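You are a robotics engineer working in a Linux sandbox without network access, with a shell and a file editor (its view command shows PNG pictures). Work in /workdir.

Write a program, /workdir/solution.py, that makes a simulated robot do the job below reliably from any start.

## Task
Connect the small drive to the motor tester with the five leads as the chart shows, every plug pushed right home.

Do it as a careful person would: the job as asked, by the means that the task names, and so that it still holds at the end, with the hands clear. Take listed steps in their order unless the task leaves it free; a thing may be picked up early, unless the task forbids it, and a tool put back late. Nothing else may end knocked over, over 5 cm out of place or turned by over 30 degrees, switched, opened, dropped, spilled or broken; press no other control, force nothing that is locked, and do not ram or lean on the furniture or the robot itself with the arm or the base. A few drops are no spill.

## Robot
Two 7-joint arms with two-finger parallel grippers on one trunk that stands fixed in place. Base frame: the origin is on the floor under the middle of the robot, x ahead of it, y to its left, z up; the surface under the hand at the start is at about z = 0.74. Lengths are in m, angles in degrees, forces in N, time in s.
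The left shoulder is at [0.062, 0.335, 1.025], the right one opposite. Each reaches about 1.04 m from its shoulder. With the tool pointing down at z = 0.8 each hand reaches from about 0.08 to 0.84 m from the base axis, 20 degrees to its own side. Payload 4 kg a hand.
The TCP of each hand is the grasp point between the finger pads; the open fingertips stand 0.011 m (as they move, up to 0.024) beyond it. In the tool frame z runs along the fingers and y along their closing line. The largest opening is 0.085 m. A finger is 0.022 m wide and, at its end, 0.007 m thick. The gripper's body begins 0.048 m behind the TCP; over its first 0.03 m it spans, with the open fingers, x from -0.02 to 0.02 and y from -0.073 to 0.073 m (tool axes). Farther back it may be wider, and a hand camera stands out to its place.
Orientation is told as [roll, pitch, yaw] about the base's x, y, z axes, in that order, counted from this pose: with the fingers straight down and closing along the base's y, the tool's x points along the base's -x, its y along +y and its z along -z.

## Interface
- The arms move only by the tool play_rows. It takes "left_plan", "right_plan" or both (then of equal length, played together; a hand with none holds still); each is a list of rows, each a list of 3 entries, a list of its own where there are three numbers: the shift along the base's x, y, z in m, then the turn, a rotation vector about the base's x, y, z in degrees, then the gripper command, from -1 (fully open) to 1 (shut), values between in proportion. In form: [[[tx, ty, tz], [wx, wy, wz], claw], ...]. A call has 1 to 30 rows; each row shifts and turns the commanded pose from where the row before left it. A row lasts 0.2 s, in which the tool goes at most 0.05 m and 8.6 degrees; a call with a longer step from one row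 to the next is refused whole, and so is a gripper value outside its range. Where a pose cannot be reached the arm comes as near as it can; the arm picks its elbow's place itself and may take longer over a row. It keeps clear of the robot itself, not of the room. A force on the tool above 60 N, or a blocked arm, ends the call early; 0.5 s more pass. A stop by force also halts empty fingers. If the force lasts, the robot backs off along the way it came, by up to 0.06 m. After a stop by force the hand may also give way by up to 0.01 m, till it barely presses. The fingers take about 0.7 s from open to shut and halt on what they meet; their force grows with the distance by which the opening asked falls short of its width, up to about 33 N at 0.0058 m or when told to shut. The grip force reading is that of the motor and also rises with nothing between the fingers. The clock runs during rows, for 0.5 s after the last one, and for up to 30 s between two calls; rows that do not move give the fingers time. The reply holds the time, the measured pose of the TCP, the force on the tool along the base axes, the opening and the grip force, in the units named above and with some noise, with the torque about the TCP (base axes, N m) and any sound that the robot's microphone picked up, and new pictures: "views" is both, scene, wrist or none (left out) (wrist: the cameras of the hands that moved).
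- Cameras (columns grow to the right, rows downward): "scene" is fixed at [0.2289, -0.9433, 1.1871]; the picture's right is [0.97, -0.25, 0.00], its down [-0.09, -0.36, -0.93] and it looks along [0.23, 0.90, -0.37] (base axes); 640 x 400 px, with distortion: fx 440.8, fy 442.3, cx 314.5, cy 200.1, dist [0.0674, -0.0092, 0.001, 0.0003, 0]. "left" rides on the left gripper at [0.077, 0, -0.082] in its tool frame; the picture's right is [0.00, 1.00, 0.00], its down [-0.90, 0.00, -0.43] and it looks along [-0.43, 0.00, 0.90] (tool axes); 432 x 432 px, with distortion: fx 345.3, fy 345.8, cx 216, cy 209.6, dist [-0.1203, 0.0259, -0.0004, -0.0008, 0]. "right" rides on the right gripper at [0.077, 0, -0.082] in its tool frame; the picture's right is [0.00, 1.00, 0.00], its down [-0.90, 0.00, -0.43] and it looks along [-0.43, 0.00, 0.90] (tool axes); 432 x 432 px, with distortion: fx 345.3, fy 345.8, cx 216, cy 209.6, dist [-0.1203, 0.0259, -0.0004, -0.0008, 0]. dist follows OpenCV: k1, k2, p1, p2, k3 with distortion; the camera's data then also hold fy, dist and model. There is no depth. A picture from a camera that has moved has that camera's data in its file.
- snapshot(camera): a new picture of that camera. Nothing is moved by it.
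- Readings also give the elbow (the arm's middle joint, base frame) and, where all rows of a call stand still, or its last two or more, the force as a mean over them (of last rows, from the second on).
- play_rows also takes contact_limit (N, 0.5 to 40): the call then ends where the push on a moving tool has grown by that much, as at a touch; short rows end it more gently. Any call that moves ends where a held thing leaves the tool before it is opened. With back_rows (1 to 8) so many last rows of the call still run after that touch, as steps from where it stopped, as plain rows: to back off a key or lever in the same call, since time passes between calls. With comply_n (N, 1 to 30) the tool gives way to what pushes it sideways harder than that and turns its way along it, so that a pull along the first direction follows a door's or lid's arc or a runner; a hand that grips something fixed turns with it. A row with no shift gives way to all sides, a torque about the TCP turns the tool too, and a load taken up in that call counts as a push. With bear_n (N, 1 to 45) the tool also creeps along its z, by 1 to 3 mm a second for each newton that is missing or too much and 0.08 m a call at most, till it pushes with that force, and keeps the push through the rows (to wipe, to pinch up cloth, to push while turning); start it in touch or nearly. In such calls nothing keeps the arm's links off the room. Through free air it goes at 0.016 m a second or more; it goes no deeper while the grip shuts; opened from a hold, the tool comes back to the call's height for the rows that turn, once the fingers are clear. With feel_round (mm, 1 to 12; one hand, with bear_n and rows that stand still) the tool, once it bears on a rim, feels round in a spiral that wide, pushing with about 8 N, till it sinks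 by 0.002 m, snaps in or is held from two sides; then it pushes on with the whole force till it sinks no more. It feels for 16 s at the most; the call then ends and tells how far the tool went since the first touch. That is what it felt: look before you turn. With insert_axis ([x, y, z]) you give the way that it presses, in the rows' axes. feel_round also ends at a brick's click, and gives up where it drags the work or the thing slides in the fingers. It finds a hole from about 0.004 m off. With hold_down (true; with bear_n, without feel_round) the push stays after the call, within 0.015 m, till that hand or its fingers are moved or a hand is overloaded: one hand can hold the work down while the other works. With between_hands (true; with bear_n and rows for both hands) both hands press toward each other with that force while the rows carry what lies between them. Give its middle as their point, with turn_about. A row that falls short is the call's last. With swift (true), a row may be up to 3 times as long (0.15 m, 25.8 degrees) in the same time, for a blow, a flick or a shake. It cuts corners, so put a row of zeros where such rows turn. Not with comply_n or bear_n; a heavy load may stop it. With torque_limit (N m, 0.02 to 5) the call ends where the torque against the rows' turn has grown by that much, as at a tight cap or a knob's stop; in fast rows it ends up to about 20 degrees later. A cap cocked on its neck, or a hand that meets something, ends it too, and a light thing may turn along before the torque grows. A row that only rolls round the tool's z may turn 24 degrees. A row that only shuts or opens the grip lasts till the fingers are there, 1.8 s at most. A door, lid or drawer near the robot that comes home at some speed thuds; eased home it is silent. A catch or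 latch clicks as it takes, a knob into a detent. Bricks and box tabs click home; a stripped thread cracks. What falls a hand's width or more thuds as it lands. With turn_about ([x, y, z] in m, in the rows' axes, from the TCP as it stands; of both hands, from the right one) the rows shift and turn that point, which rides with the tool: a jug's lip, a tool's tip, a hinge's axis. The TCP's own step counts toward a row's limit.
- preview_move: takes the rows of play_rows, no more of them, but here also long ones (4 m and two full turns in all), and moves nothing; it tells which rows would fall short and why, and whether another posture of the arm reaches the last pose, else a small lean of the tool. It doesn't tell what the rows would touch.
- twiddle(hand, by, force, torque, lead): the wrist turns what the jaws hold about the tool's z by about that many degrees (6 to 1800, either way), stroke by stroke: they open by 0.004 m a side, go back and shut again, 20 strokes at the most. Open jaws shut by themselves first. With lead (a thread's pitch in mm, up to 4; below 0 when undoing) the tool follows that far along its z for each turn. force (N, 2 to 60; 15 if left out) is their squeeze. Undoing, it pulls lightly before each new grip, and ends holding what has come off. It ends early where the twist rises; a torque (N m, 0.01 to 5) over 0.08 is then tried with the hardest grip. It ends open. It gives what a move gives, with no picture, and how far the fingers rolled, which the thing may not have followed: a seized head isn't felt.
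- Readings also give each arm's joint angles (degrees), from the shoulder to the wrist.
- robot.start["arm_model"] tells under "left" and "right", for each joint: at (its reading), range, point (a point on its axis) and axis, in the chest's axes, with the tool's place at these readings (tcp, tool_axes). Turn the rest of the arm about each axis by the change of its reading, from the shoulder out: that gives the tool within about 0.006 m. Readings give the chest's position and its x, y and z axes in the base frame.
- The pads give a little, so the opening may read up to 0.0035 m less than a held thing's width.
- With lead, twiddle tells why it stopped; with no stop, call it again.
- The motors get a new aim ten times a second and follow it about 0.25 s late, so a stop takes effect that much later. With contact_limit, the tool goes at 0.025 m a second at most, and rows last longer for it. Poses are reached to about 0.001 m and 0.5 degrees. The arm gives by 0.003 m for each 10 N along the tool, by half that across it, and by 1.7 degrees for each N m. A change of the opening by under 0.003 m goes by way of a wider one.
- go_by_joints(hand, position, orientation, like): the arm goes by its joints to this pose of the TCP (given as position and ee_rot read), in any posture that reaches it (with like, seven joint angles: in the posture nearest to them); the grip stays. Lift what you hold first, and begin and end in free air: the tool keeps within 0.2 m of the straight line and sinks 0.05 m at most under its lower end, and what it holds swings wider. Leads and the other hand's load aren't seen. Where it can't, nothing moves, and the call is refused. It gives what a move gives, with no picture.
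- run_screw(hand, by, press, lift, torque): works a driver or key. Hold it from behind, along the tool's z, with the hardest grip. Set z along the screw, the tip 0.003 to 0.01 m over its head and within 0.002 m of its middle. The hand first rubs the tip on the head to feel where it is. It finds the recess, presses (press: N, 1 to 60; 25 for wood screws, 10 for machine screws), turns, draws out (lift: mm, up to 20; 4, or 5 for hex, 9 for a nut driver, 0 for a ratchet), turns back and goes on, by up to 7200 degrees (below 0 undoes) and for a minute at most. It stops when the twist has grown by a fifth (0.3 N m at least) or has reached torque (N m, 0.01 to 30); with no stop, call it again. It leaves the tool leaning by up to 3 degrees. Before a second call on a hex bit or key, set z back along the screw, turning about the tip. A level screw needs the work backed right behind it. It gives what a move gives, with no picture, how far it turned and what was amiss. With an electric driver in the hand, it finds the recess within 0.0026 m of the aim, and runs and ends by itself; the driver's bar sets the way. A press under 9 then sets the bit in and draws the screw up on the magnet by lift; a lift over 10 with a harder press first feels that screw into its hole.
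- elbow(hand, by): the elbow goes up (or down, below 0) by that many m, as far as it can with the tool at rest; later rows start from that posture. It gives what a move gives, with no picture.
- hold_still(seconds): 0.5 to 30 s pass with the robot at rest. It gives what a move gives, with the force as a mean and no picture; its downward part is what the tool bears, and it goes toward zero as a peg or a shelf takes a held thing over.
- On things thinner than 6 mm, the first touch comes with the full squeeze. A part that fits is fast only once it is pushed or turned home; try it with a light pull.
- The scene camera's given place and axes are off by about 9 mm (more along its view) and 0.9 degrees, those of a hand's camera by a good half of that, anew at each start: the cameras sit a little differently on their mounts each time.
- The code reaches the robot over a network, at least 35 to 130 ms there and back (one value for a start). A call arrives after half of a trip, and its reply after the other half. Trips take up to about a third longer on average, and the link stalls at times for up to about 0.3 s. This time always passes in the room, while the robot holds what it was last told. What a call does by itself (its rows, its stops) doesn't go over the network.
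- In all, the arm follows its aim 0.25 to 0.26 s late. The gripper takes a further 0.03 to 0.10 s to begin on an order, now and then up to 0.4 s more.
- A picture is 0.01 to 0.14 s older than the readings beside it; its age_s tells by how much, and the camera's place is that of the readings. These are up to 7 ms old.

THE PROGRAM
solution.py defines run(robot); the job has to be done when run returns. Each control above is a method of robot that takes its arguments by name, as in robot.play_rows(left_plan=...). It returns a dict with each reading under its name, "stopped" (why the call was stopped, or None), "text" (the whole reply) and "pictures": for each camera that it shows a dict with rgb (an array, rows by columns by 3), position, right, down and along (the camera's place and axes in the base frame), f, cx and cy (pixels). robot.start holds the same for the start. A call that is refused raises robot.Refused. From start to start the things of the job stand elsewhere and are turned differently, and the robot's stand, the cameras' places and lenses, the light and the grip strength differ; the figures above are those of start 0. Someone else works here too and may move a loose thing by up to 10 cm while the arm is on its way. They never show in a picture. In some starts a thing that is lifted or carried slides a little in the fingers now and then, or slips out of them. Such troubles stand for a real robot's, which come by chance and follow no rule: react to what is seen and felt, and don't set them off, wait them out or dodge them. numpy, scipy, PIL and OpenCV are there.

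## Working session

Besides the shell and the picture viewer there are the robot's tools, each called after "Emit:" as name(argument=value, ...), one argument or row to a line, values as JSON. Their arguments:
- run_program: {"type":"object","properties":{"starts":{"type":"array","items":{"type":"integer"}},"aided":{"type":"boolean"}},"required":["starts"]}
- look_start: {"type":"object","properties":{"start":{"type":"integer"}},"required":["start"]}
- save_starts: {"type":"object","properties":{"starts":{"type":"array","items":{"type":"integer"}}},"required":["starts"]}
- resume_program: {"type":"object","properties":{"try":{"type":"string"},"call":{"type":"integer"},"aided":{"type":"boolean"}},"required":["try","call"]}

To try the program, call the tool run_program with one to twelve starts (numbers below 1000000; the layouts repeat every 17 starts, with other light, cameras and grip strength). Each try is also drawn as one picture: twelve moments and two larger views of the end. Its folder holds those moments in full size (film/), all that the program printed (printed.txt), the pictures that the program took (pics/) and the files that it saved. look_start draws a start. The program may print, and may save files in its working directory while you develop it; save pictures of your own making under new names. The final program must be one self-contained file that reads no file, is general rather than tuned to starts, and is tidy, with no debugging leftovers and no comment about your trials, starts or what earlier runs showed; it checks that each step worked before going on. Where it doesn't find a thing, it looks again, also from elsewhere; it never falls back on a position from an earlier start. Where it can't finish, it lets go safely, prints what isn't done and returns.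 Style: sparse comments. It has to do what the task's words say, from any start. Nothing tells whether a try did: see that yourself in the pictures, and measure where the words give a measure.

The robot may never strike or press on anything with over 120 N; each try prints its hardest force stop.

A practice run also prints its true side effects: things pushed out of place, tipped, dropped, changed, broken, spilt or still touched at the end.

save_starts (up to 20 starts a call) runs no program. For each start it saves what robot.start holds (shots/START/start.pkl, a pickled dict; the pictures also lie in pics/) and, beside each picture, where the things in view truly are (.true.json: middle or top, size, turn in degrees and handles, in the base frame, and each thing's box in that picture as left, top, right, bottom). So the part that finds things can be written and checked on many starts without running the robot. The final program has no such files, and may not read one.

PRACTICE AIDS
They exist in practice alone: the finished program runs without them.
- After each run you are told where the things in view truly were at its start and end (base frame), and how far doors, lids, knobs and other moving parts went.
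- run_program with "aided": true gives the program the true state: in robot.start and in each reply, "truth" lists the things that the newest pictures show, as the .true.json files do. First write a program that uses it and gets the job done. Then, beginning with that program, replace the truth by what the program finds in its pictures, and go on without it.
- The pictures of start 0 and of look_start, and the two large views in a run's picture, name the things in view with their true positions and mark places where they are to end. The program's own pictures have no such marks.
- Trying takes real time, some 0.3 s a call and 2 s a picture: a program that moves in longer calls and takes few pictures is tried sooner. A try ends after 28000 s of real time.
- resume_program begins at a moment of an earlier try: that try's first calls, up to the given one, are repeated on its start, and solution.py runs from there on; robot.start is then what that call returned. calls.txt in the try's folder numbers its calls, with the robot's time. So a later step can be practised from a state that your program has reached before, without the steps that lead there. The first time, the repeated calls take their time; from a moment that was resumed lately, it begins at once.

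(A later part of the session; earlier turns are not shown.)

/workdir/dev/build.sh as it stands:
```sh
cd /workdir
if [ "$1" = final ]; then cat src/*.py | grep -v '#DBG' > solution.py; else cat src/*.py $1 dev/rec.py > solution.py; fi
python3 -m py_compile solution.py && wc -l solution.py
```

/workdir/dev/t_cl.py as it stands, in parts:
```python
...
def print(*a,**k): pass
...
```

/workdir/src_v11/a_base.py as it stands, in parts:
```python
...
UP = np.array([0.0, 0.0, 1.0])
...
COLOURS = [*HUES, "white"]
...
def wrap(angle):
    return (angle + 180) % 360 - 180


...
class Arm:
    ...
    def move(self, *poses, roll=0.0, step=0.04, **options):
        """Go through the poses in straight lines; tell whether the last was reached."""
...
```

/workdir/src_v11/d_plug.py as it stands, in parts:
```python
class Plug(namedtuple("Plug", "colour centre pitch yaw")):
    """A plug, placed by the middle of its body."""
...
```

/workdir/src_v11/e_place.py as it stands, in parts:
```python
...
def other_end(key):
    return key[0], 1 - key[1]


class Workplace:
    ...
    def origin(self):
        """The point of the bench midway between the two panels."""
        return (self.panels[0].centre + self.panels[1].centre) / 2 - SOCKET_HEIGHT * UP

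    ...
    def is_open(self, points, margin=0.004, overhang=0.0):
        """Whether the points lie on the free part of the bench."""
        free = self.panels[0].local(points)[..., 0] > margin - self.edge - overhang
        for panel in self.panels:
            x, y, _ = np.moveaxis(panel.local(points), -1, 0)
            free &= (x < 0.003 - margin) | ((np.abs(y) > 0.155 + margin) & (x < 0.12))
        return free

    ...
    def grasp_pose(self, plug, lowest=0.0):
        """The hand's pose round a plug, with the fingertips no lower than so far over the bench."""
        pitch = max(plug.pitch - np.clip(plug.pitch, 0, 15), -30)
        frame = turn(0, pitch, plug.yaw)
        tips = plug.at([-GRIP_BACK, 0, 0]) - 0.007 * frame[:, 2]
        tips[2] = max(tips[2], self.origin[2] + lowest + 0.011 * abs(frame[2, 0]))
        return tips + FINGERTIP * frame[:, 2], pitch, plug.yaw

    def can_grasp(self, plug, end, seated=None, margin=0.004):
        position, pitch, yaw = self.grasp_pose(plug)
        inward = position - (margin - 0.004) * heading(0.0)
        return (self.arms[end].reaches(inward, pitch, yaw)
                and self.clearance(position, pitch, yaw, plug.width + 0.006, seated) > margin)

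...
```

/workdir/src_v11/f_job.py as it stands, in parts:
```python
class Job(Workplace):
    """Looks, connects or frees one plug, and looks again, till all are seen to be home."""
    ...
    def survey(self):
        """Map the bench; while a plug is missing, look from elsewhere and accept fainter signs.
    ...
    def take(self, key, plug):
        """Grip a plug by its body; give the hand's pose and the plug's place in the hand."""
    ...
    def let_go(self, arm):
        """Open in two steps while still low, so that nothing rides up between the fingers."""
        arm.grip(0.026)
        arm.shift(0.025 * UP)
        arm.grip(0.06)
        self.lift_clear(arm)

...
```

View /tmp/b.png

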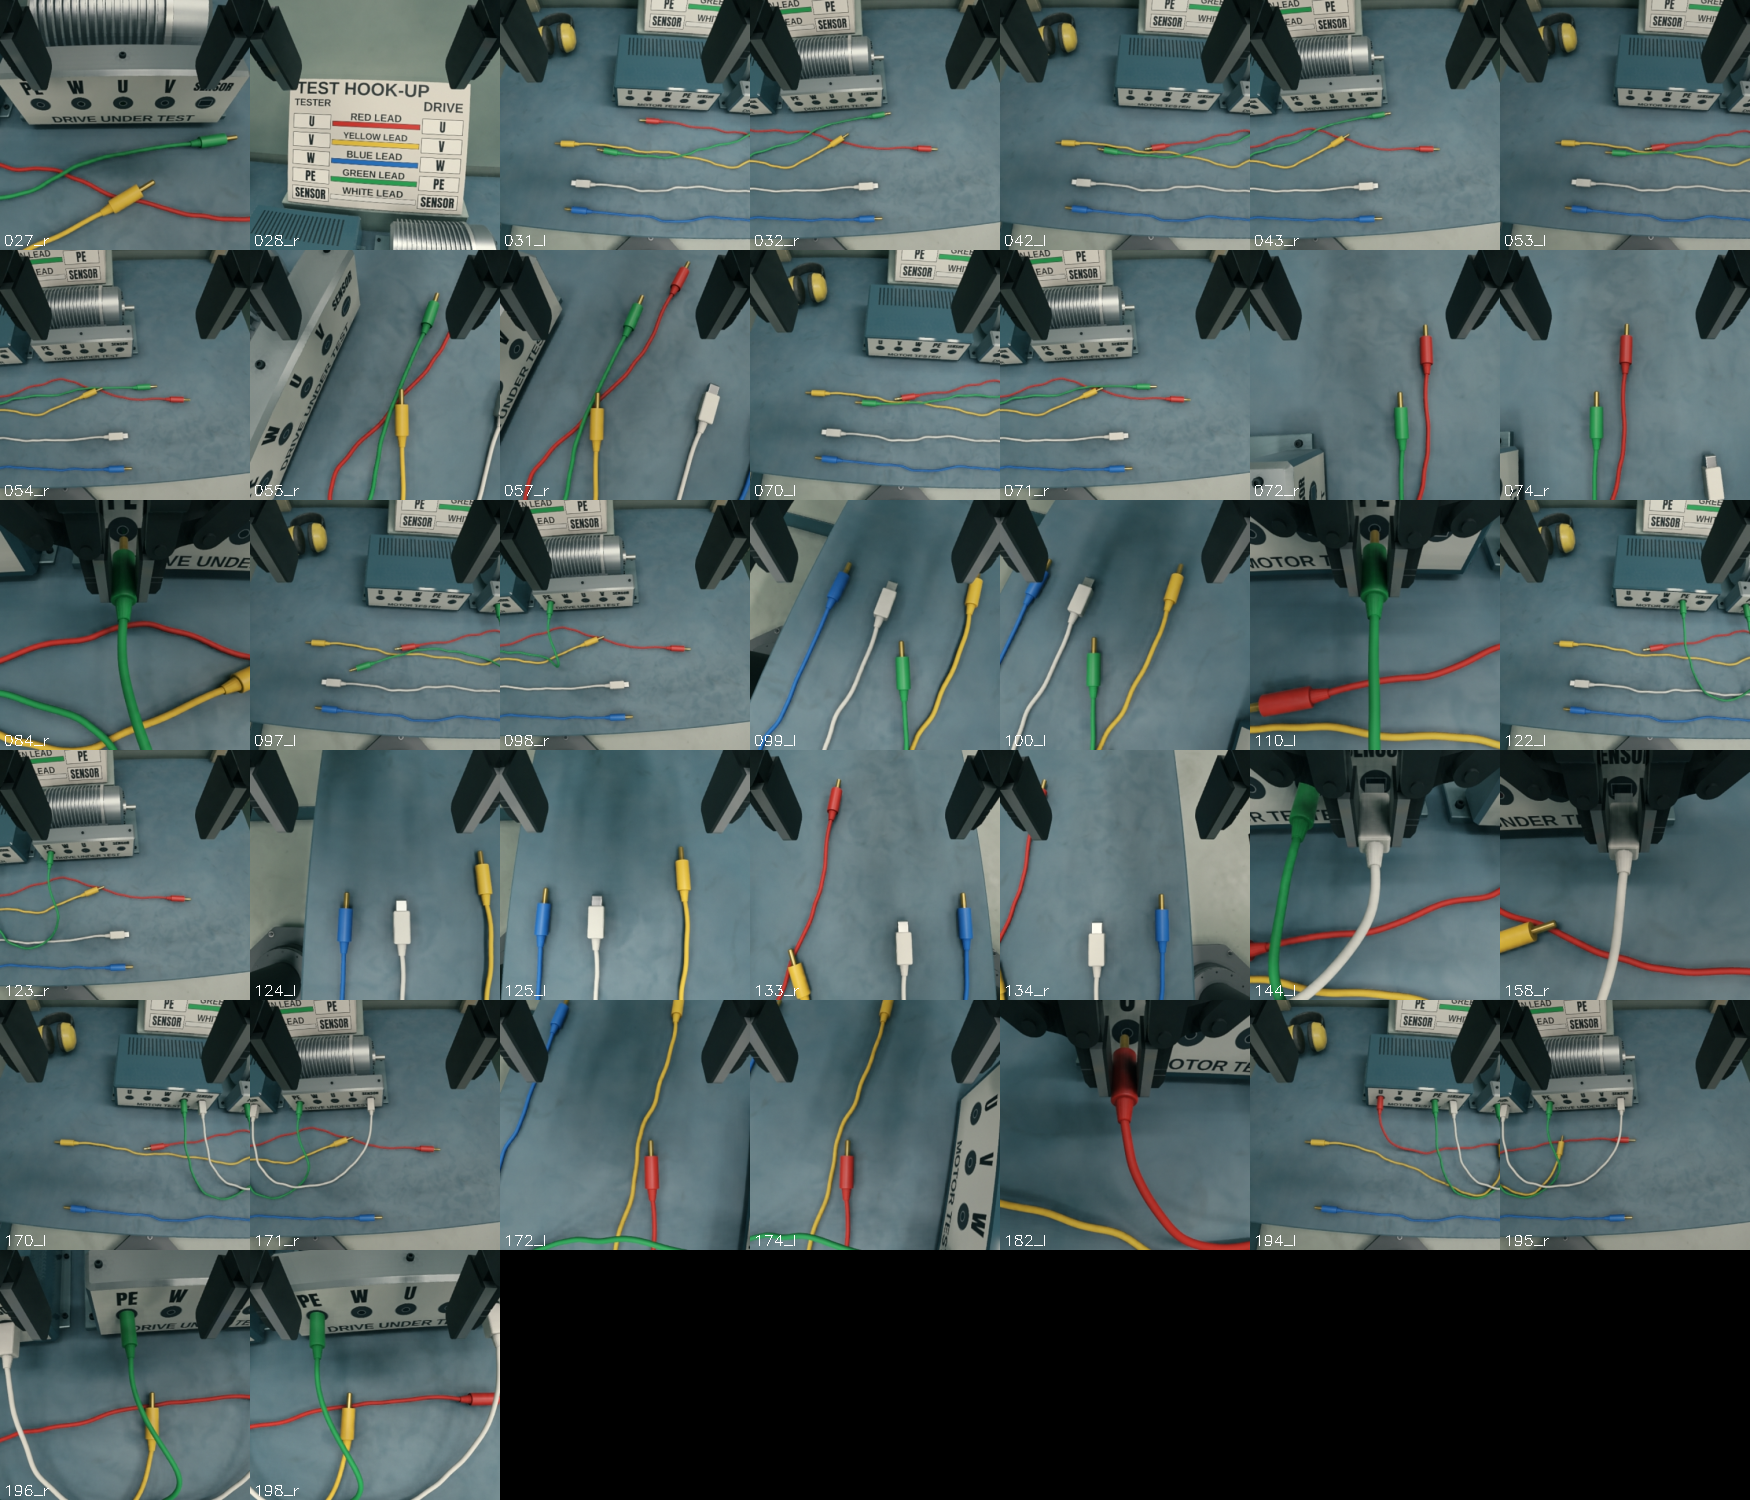

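View /tmp/a.png

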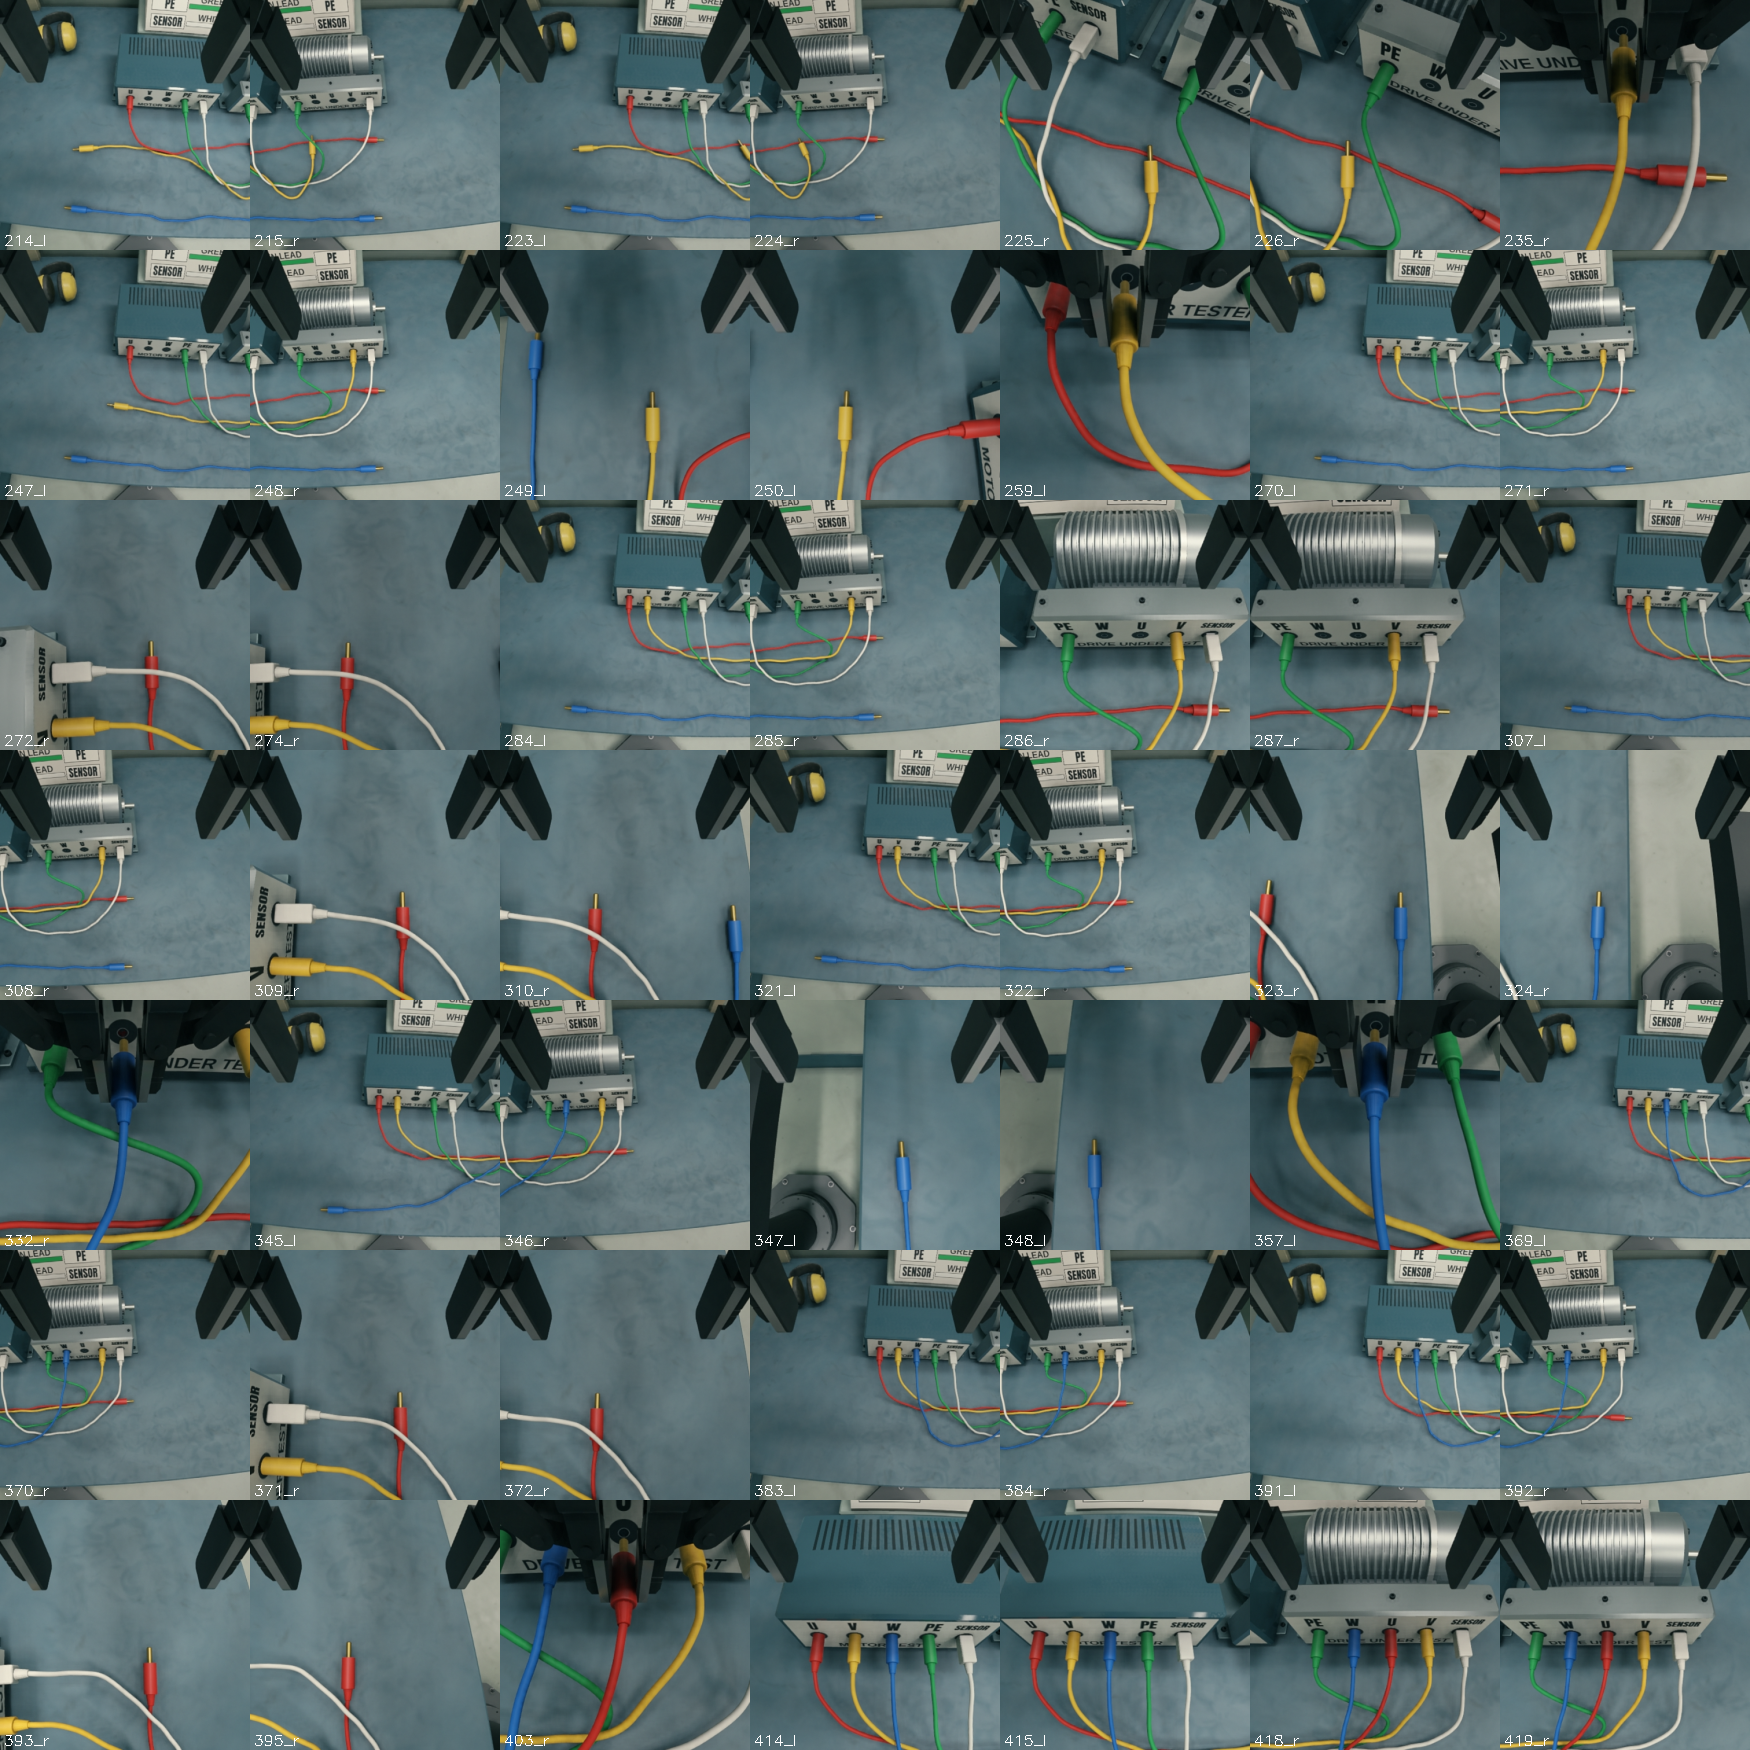

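```bash
cd /workdir && cat dev/rec.py && cat dev/inject.py && cat dev/sum.py && grep -n '#DBG' src/*.py | cut -c1-220
```

```text
import pickle as _pk, time as _tm
class _Rec:
    def __init__(s, robot):
        s._r=robot; s.start=robot.start; s.Refused=robot.Refused; s.n=0; s.log=[('start',{},dict(robot.start))]; s.f=open('moves.txt','w')
    def __getattr__(s,name):
        fn=getattr(s._r,name)
        def call(**kw):
            t=_tm.time()
            try: r=fn(**kw)
            except s.Refused as e:
                print('REFUSED',name,e); s.log.append((name,kw,None)); raise
            s.n+=1; s.log.append((name,kw,dict(r)))
            if r.get('pictures'): _T[:]=(_T+[r.get('truth') or []])[-2:]
            hs=[h for h in ('left','right') if h+'_plan' in kw or kw.get('hand')==h]
            extra=[l[:110] for l in r['text'].split('\n') if not l.startswith(('left_','right_','chest','time_s')) and 'joints allow' not in l]
            print(s.n,name,r.get('time_s'),f'({_tm.time()-t:.0f})',{k:v for k,v in kw.items() if not k.endswith('plan') and name=='play_rows'} or '',*[x for h in hs for x in [h[0]]+[r[h+'_'+k] for k in ('position','ee_rot','contact_force','width')]+[[round(j) for j in r[h+'_joint angles']]]],extra or '',file=s.f,flush=True)
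            return r
        return call
_run=run
_T=[]; _N=[0]
np.set_printoptions(precision=4,suppress=True,linewidth=200,legacy='1.25')
def CMP(plug):
    T=[t for L in _T[::-1] for t in L if t['name']==plug.colour+' plug']
    if not T: return ''
    c=plug.at([0.0005 if plug.colour=='white' else 0.003,0,0])
    t=min(T,key=lambda t:norm(np.array(t['centre'])-c)-0.03*(t in _T[-1]))
    return f"[err {((c-t['centre'])@plug.frame*1000).round(1)} dyaw {(plug.yaw-t['yaw'])%180-90:.1f} pitch {plug.pitch:.1f} tilt {t.get('tilt')}]"
def SURVEY(job,b,loose):
    _N[0]+=1
    im=np.ascontiguousarray(np.clip(np.einsum('kxy,kc->xyc',b.leads,[[0,0,255],[0,220,255],[0,200,0],[255,90,40],[255,255,255]])+job.is_open(b.points)[...,None]*40,0,255).astype(np.uint8))
    px=lambda p:tuple(int(v) for v in (p-b.points[0,0])[1::-1]*1000)
    for p in loose.values(): cv2.arrowedLine(im,px(p.centre),px(p.at([0.05,0,0])),(255,0,255),2)
    cv2.imwrite(f'map{_N[0]:02d}.png',im[::-1,::-1])
    T=[t for L in _T for t in L]
    bad=[(k,p.centre) for k,p in loose.items() if T and not any(t['name']==p.colour+' plug' and norm((p.centre-t['centre'])[:2])<0.012+t['centre'][2]-0.747 for t in T)]
    print('SURVEY',_N[0],'edge',round(job.edge,3),'missing',[k for k in job.unseated() if k not in loose],'BAD' if bad else '',bad or '')
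_print=print
def run(robot):
    global print
    rec=_Rec(robot)
    def print(*a,**k):
        if 'file' in k or str(a[0])[0].isupper() and a[0]!='SURVEY': _print(*a,**k)
        if 'file' not in k: _print('>>>',*a,file=rec.f,flush=True)
    try: _run(rec)
    finally:
        for _,_,r in rec.log:
            if r and r.get('pictures'):
                r['pictures']={c:dict(p,rgb=cv2.imencode('.png',np.ascontiguousarray(p['rgb']))[1].tobytes()) for c,p in r['pictures'].items()}
        _pk.dump(rec.log,open('log.pkl','wb'))


class _Inject:
    """Development only: lets go of a carried plug now and then."""
    def __init__(s, robot):
        s._r=robot; s.start=robot.start; s.Refused=robot.Refused; s.w={'left':1,'right':1}; s.left=4
        s.rng=np.random.default_rng(int(np.sum(robot.start['pictures']['scene']['rgb'],dtype=np.int64)))
    def __getattr__(s,name): return getattr(s._r,name)
    def play_rows(s,**kw):
        h='left' if 'left_plan' in kw else 'right'; plan=kw[h+'_plan']; S=np.sum([x[0] for x in plan],0); w=s.w[h]
        p=(0.3 if S[2]<0 else 0.08)*(1.6 if w>0.016 else 0.8)
        if s.left and 0.013<w<0.019 and plan[0][2]==1 and norm(S)>0.05 and len(kw)==1 and s.rng.random()<p:
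            s.left-=1; n=s.rng.integers(2,len(plan)+1); Z=[0,0,0]
            s._r.play_rows(**{h+'_plan':plan[:n]+[[Z,Z,-0.8]]*2})
            r=dict(s._r.play_rows(**{h+'_plan':[[Z,Z,1]]*2})); r['stopped']='injected'; print('inject',n,len(plan),r[h+'_width'])
        else: r=s._r.play_rows(**kw)
        s.w[h]=r[h+'_width']; return r
_run0=run
def run(robot): _run0(_Inject(robot))
import sys,re
# one line per round
for run in sys.argv[1:]:
    print('==',run); out=''
    for l in open(run+'/moves.txt'):
        if l.startswith('>>> '):
            w=l[4:].split(); t=l[4:].strip()
            if w[0]=='SURVEY':
                print(out); out=w[1]+(' '+re.sub(r"[\[\]'(),]|array",'',t[t.index('missing'):]).replace('missing','miss') if 'missing []' not in t or 'BAD' in t else '')
            elif w[0]=='next': out+=' '+re.sub(r"[(',)]",'',w[1]+w[2])
            elif w[0]=='drag': out+=' DRAG %.1f'%float(t.split('cost ')[1].split()[0])
            elif w[0]=='way_in': out+=' w%.2f/%.2f'%(float(w[1]),float(w[2])) if float(w[1])+float(w[2])>0.01 else ''
            elif w[0] in('depth','short'): out+=' %s%.1f'%(w[0][0],float(w[1])*1000)
            elif w[0]=='hold': out+=' h%.2f'%float(w[1])
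            elif w[0]=='slid': out+='/'+w[2]
            elif w[0]=='check':
                g=float(w[-1]); out+=' c'+w[1][2]+'%.1f'%(g*1000) if g>0.0006 else '.'
            elif w[0]=='press': out+=' p%.0f'%-float(w[1])
            elif w[0] in('order','inspect','chart'): pass
            else: out+=' <'+re.sub(r'(\d\.\d{4})\d+',r'\1',t)[:70]+'>'
        else:
            for m in re.findall(r'heard: ([a-z, ]+)',l): out+=' '+m.upper().replace('SNAP','*')
            if 'out of reach' in l: out+=' REACH'
            if 'blocked' in l: out+=' BLOCKED'
            if 'left the' in l or 'slipped' in l: out+=' LOST'
    print(out)
src/c_chart.py:80:        print("chart", best.min().round(2), (best.sum() - second.sum()).round(2)) #DBG
src/e_place.py:174:        if options: print("drag", (self.plug.colour, self.end), self.plug.centre, "cost", (b := min(options, key=lambda o: o[0]))[0], *b[1], b[2]) #DBG
src/f_job.py:58:            print("snag", pull, arm.position) #DBG
src/f_job.py:121:            SURVEY(self, maps[-1], loose) #DBG
src/f_job.py:161:            if not walled: print("clash", self.clash(key, loose[key], loose)) #DBG
src/f_job.py:164:        print("next", key, loose[key].centre, loose[key].yaw) #DBG
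src/f_job.py:196:        w, o = frozenset(loose), [] #DBG
src/f_job.py:197:        while w: o.append(best(w)[1]); w -= {o[-1]} #DBG
src/f_job.py:198:        print("order", " ".join(f"{c}{e}" for c, e in o), round(best(frozenset(loose))[0], 2)) #DBG
src/f_job.py:245:            print("both", bool(second)) #DBG
src/f_job.py:286:            print("inspect: nothing") #DBG
src/f_job.py:298:        print("inspect", np.round([s for s, _ in sights], 2), np.round([f[1] for f in fits], 2), CMP(found)) #DBG
src/f_job.py:312:        print("way_in", taken(plug.FLANKS), taken(plug.TOP)) #DBG
src/f_job.py:316:        if hooked: print("hooked") #DBG
src/f_job.py:323:                print("ahead", ahead[0]) #DBG
src/f_job.py:360:        print("pick failed", x, z + FINGERTIP, arm.read("width"), arm.position[2]) #DBG
src/f_job.py:373:        print("tip", roll, poses) #DBG
src/f_job.py:399:        print("lift failed", arm.read("width")) #DBG
src/f_job.py:436:        print("hold", share, "was", held.centre, held.pitch, CMP(expected), "now", CMP(seen)) #DBG
src/f_job.py:439:        print("slid px", round(slid, 1)) #DBG
src/f_job.py:461:            print("depth", self.depth(end, held)) #DBG
src/f_job.py:465:                print("depth", self.depth(end, held)) #DBG
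src/f_job.py:483:                print("press", -push) #DBG
src/f_job.py:487:            print("short", short) #DBG
src/f_job.py:504:            print("check", key, gap) #DBG
```

```bash
cd /workdir && sed -n '/def match/,$p' src/d_plug.py; cat dev/lib.py
```

```text
    def match(self, colour, centre, offsets, yaws):
        """The best fit of a plug's shape: a thick body, bare flanks and a cable at one end."""
        def cover(xs, ys):
            local = lattice(xs, ys, 0) * self.CELL
            points = centres[:, None, None, None] + np.einsum("kij,xyj->kxyi", frames, local)
            return self.under(self.lead(colour), points)

        centres = (centre + lattice(offsets, offsets, 0)).reshape(-1, 3)
        frames = np.array([turn(yaw=yaw) for yaw in yaws])
        length, fan = span(15, 3), span(10, 2)
        patches = [(1.0, length, span(6, 3)), (-0.8, length, [-11, 11]),
                   (0.2, [-26, -21], [-2, 2]), (-0.3, [-25, -21, 21, 25], [-7, 7])]
        score = sum(weight * cover(xs, ys).mean((2, 3)) for weight, xs, ys in patches)
        for way in (-1, 1):
            score -= 0.3 * way * cover(way * np.arange(38, 56, 4), fan).max(3).mean(2)
        i, k = np.unravel_index(score.argmax(), score.shape)
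        return score[i, k], Plug(colour, centres[i], 0.0, yaws[k])

    def others(self, colour):
        return np.delete(self.leads, COLOURS.index(colour), 0).max(0)

    def taken(self, layer, points):
        return np.mean(self.under(layer, points) > 0.5)

    def lies_on_pin(self, colour, plug):
        """Whether another lead runs unbroken across a plug's pin."""
        cells = self.under(self.lead(colour), plug.at(plug.NOSE)) > 0.5
        return colour != plug.colour and cells.any(0).all()

    def trace(self, plug):
        """The course of the cable from a plug's tail on, a point each 5 mm."""
        lead = self.lead(plug.colour) + 0.25 * (self.others(plug.colour) + self.hidden)
        lead = cv2.GaussianBlur(lead, (0, 0), 1.5)
        path, yaw = [plug.at([-PLUG_TAIL, 0, 0])], plug.yaw + 180
        bends, probe = span(35, 5), np.arange(0.003, 0.022, 0.003)[:, None]
        while len(path) < 60:
            ahead = path[-1] + heading(yaw + bends)[:, None] * probe
            share = self.under(lead, ahead).mean(1) - 0.001 * np.abs(bends)
            if share.max() < 0.08 and len(path) > 4:
                break
            yaw += bends[share.argmax()]
            path.append(path[-1] + 0.005 * heading(yaw))


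def front_edge(views, origin, yaw):
    """How far before the origin the bench ends: the first long straight edge there."""
    depths, edges = np.arange(0.1, 0.5, 0.002), [(0.45, 0.15)]
    for slant in span(3, 0.5):
        points = origin + lattice(-depths, span(0.5, 0.01), 0) @ turn(yaw=yaw + slant).T
        steps = np.full(points.shape[:2], np.nan)
        for view in views:
            pixels = view.project(points)
            tones = median_filter(look_up(view.tones(), pixels), (13, 1, 1))
            step = norm(np.roll(tones, 2, 0) - np.roll(tones, -2, 0))
            steps = np.fmax(steps, np.where(np.roll(view.contains(pixels), -2, 0), step, np.nan))
        for depth, row in zip(depths[2:-2], steps[2:-2]):
            if np.isfinite(row).sum() > 30:
                edges.append((depth, np.nanpercentile(row, 30)))
    depths, steps = np.transpose(edges)
    first = depths[steps > min(0.25, 0.6 * steps.max())].min()
    return depths[np.argmax(steps * (depths < first + 0.012))]


import pickle, cv2, numpy as np, glob, sys
np.set_printoptions(precision=4,suppress=True,linewidth=170)
def load(run):
    log=pickle.load(open(run+'/log.pkl','rb'))
    for _,_,r in log:
        if r and r.get('pictures'):
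            r['pictures']={c:dict(p,rgb=cv2.imdecode(np.frombuffer(p['rgb'],np.uint8),1)) for c,p in r['pictures'].items()}
    return log
def tile(ims,cols,out='/tmp/a.png',sc=1):
    ims=[cv2.resize(i,None,fx=sc,fy=sc,interpolation=cv2.INTER_AREA if sc<1 else cv2.INTER_CUBIC) for i in ims]
    ims=[np.dstack([i]*3) if i.ndim==2 else i for i in ims]
    H=max(i.shape[0] for i in ims);W=max(i.shape[1] for i in ims)
    ims=[cv2.copyMakeBorder(i,0,H-i.shape[0]+2,0,W-i.shape[1]+2,0) for i in ims]
    while len(ims)%cols: ims.append(ims[0]*0)
    cv2.imwrite(out,np.vstack([np.hstack(ims[i:i+cols]) for i in range(0,len(ims),cols)])[...,::-1])
def tag(im,t):
    im=np.ascontiguousarray(im).copy(); cv2.putText(im,str(t),(4,16),0,0.55,(255,255,0),1); return im
if __name__=='__main__':
    log=load(sys.argv[1]); a,b=int(sys.argv[2]),int(sys.argv[3])
    ims=[tag(p['rgb'][::-1,::-1],f'{i} {c}') for i,(_,_,r) in enumerate(log) if a<=i<=b and r and r.get('pictures') for c,p in r['pictures'].items() if c!='scene']
    tile(ims,int(sys.argv[4]) if len(sys.argv)>4 else 4,sc=float(sys.argv[5]) if len(sys.argv)>5 else 1)
```

```bash
cd /workdir && cat > dev/scramble.py <<'EOF'


_study=Job.study
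def _scramble(self):
    """Development only: lays the leads out anew before the job begins."""
    _study(self)
    rng=np.random.default_rng(int(np.sum(self.arms[0].robot.start['pictures']['scene']['rgb'],dtype=np.int64)))
    for colour in rng.permutation(COLOURS)[:4]:
        bench,loose=self.survey()
        ends=[e for e in rng.permutation(2) if (colour,e) in loose and (colour,1-e) in loose and self.can_grasp(loose[colour,e],e)]
        ends.sort(key=lambda e: abs(loose[colour,e].centre[1]-self.origin[1])>0.33)
        if not ends: continue
        key=(str(colour),int(ends[0])); plug=loose[key]; arm=self.arms[key[1]]; far=loose[other_end(key)].centre
        for _ in range(200):
            c=plug.centre+[rng.uniform(-0.08,0.08),arm.side*rng.uniform(0.01,0.15),0]
            d=c-far; yaw=np.degrees(np.arctan2(d[1],d[0]))+rng.uniform(-8,8)
            new=Plug(key[0],c,0.0,yaw)
            if abs(c[1]-self.origin[1])<0.42 and abs(wrap(yaw-90*arm.side))<20 and self.is_open(c,0.03) and self.can_grasp(new,key[1],margin=0.01): break
        else: continue
        got=self.take(key,plug)
        if not got: continue
        pos,pitch,y0=got[0]
        p=self.grasp_pose(new,0.007)[0]; y1=y0+wrap(yaw-y0)
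        arm.move((pos+0.04*UP,pitch,y0),(p+0.04*UP,0,y1),step=0.025,contact_limit=5)
        arm.move((p,0,y1),contact_limit=2)
        self.let_go(arm)
        print('scrambled',key)
    self.tries.clear(); self.last_seen.clear(); print('BEGIN'.lower())
Job.study=_scramble
EOF
sh dev/build.sh dev/scramble.py
```

```text
1531 solution.py
```

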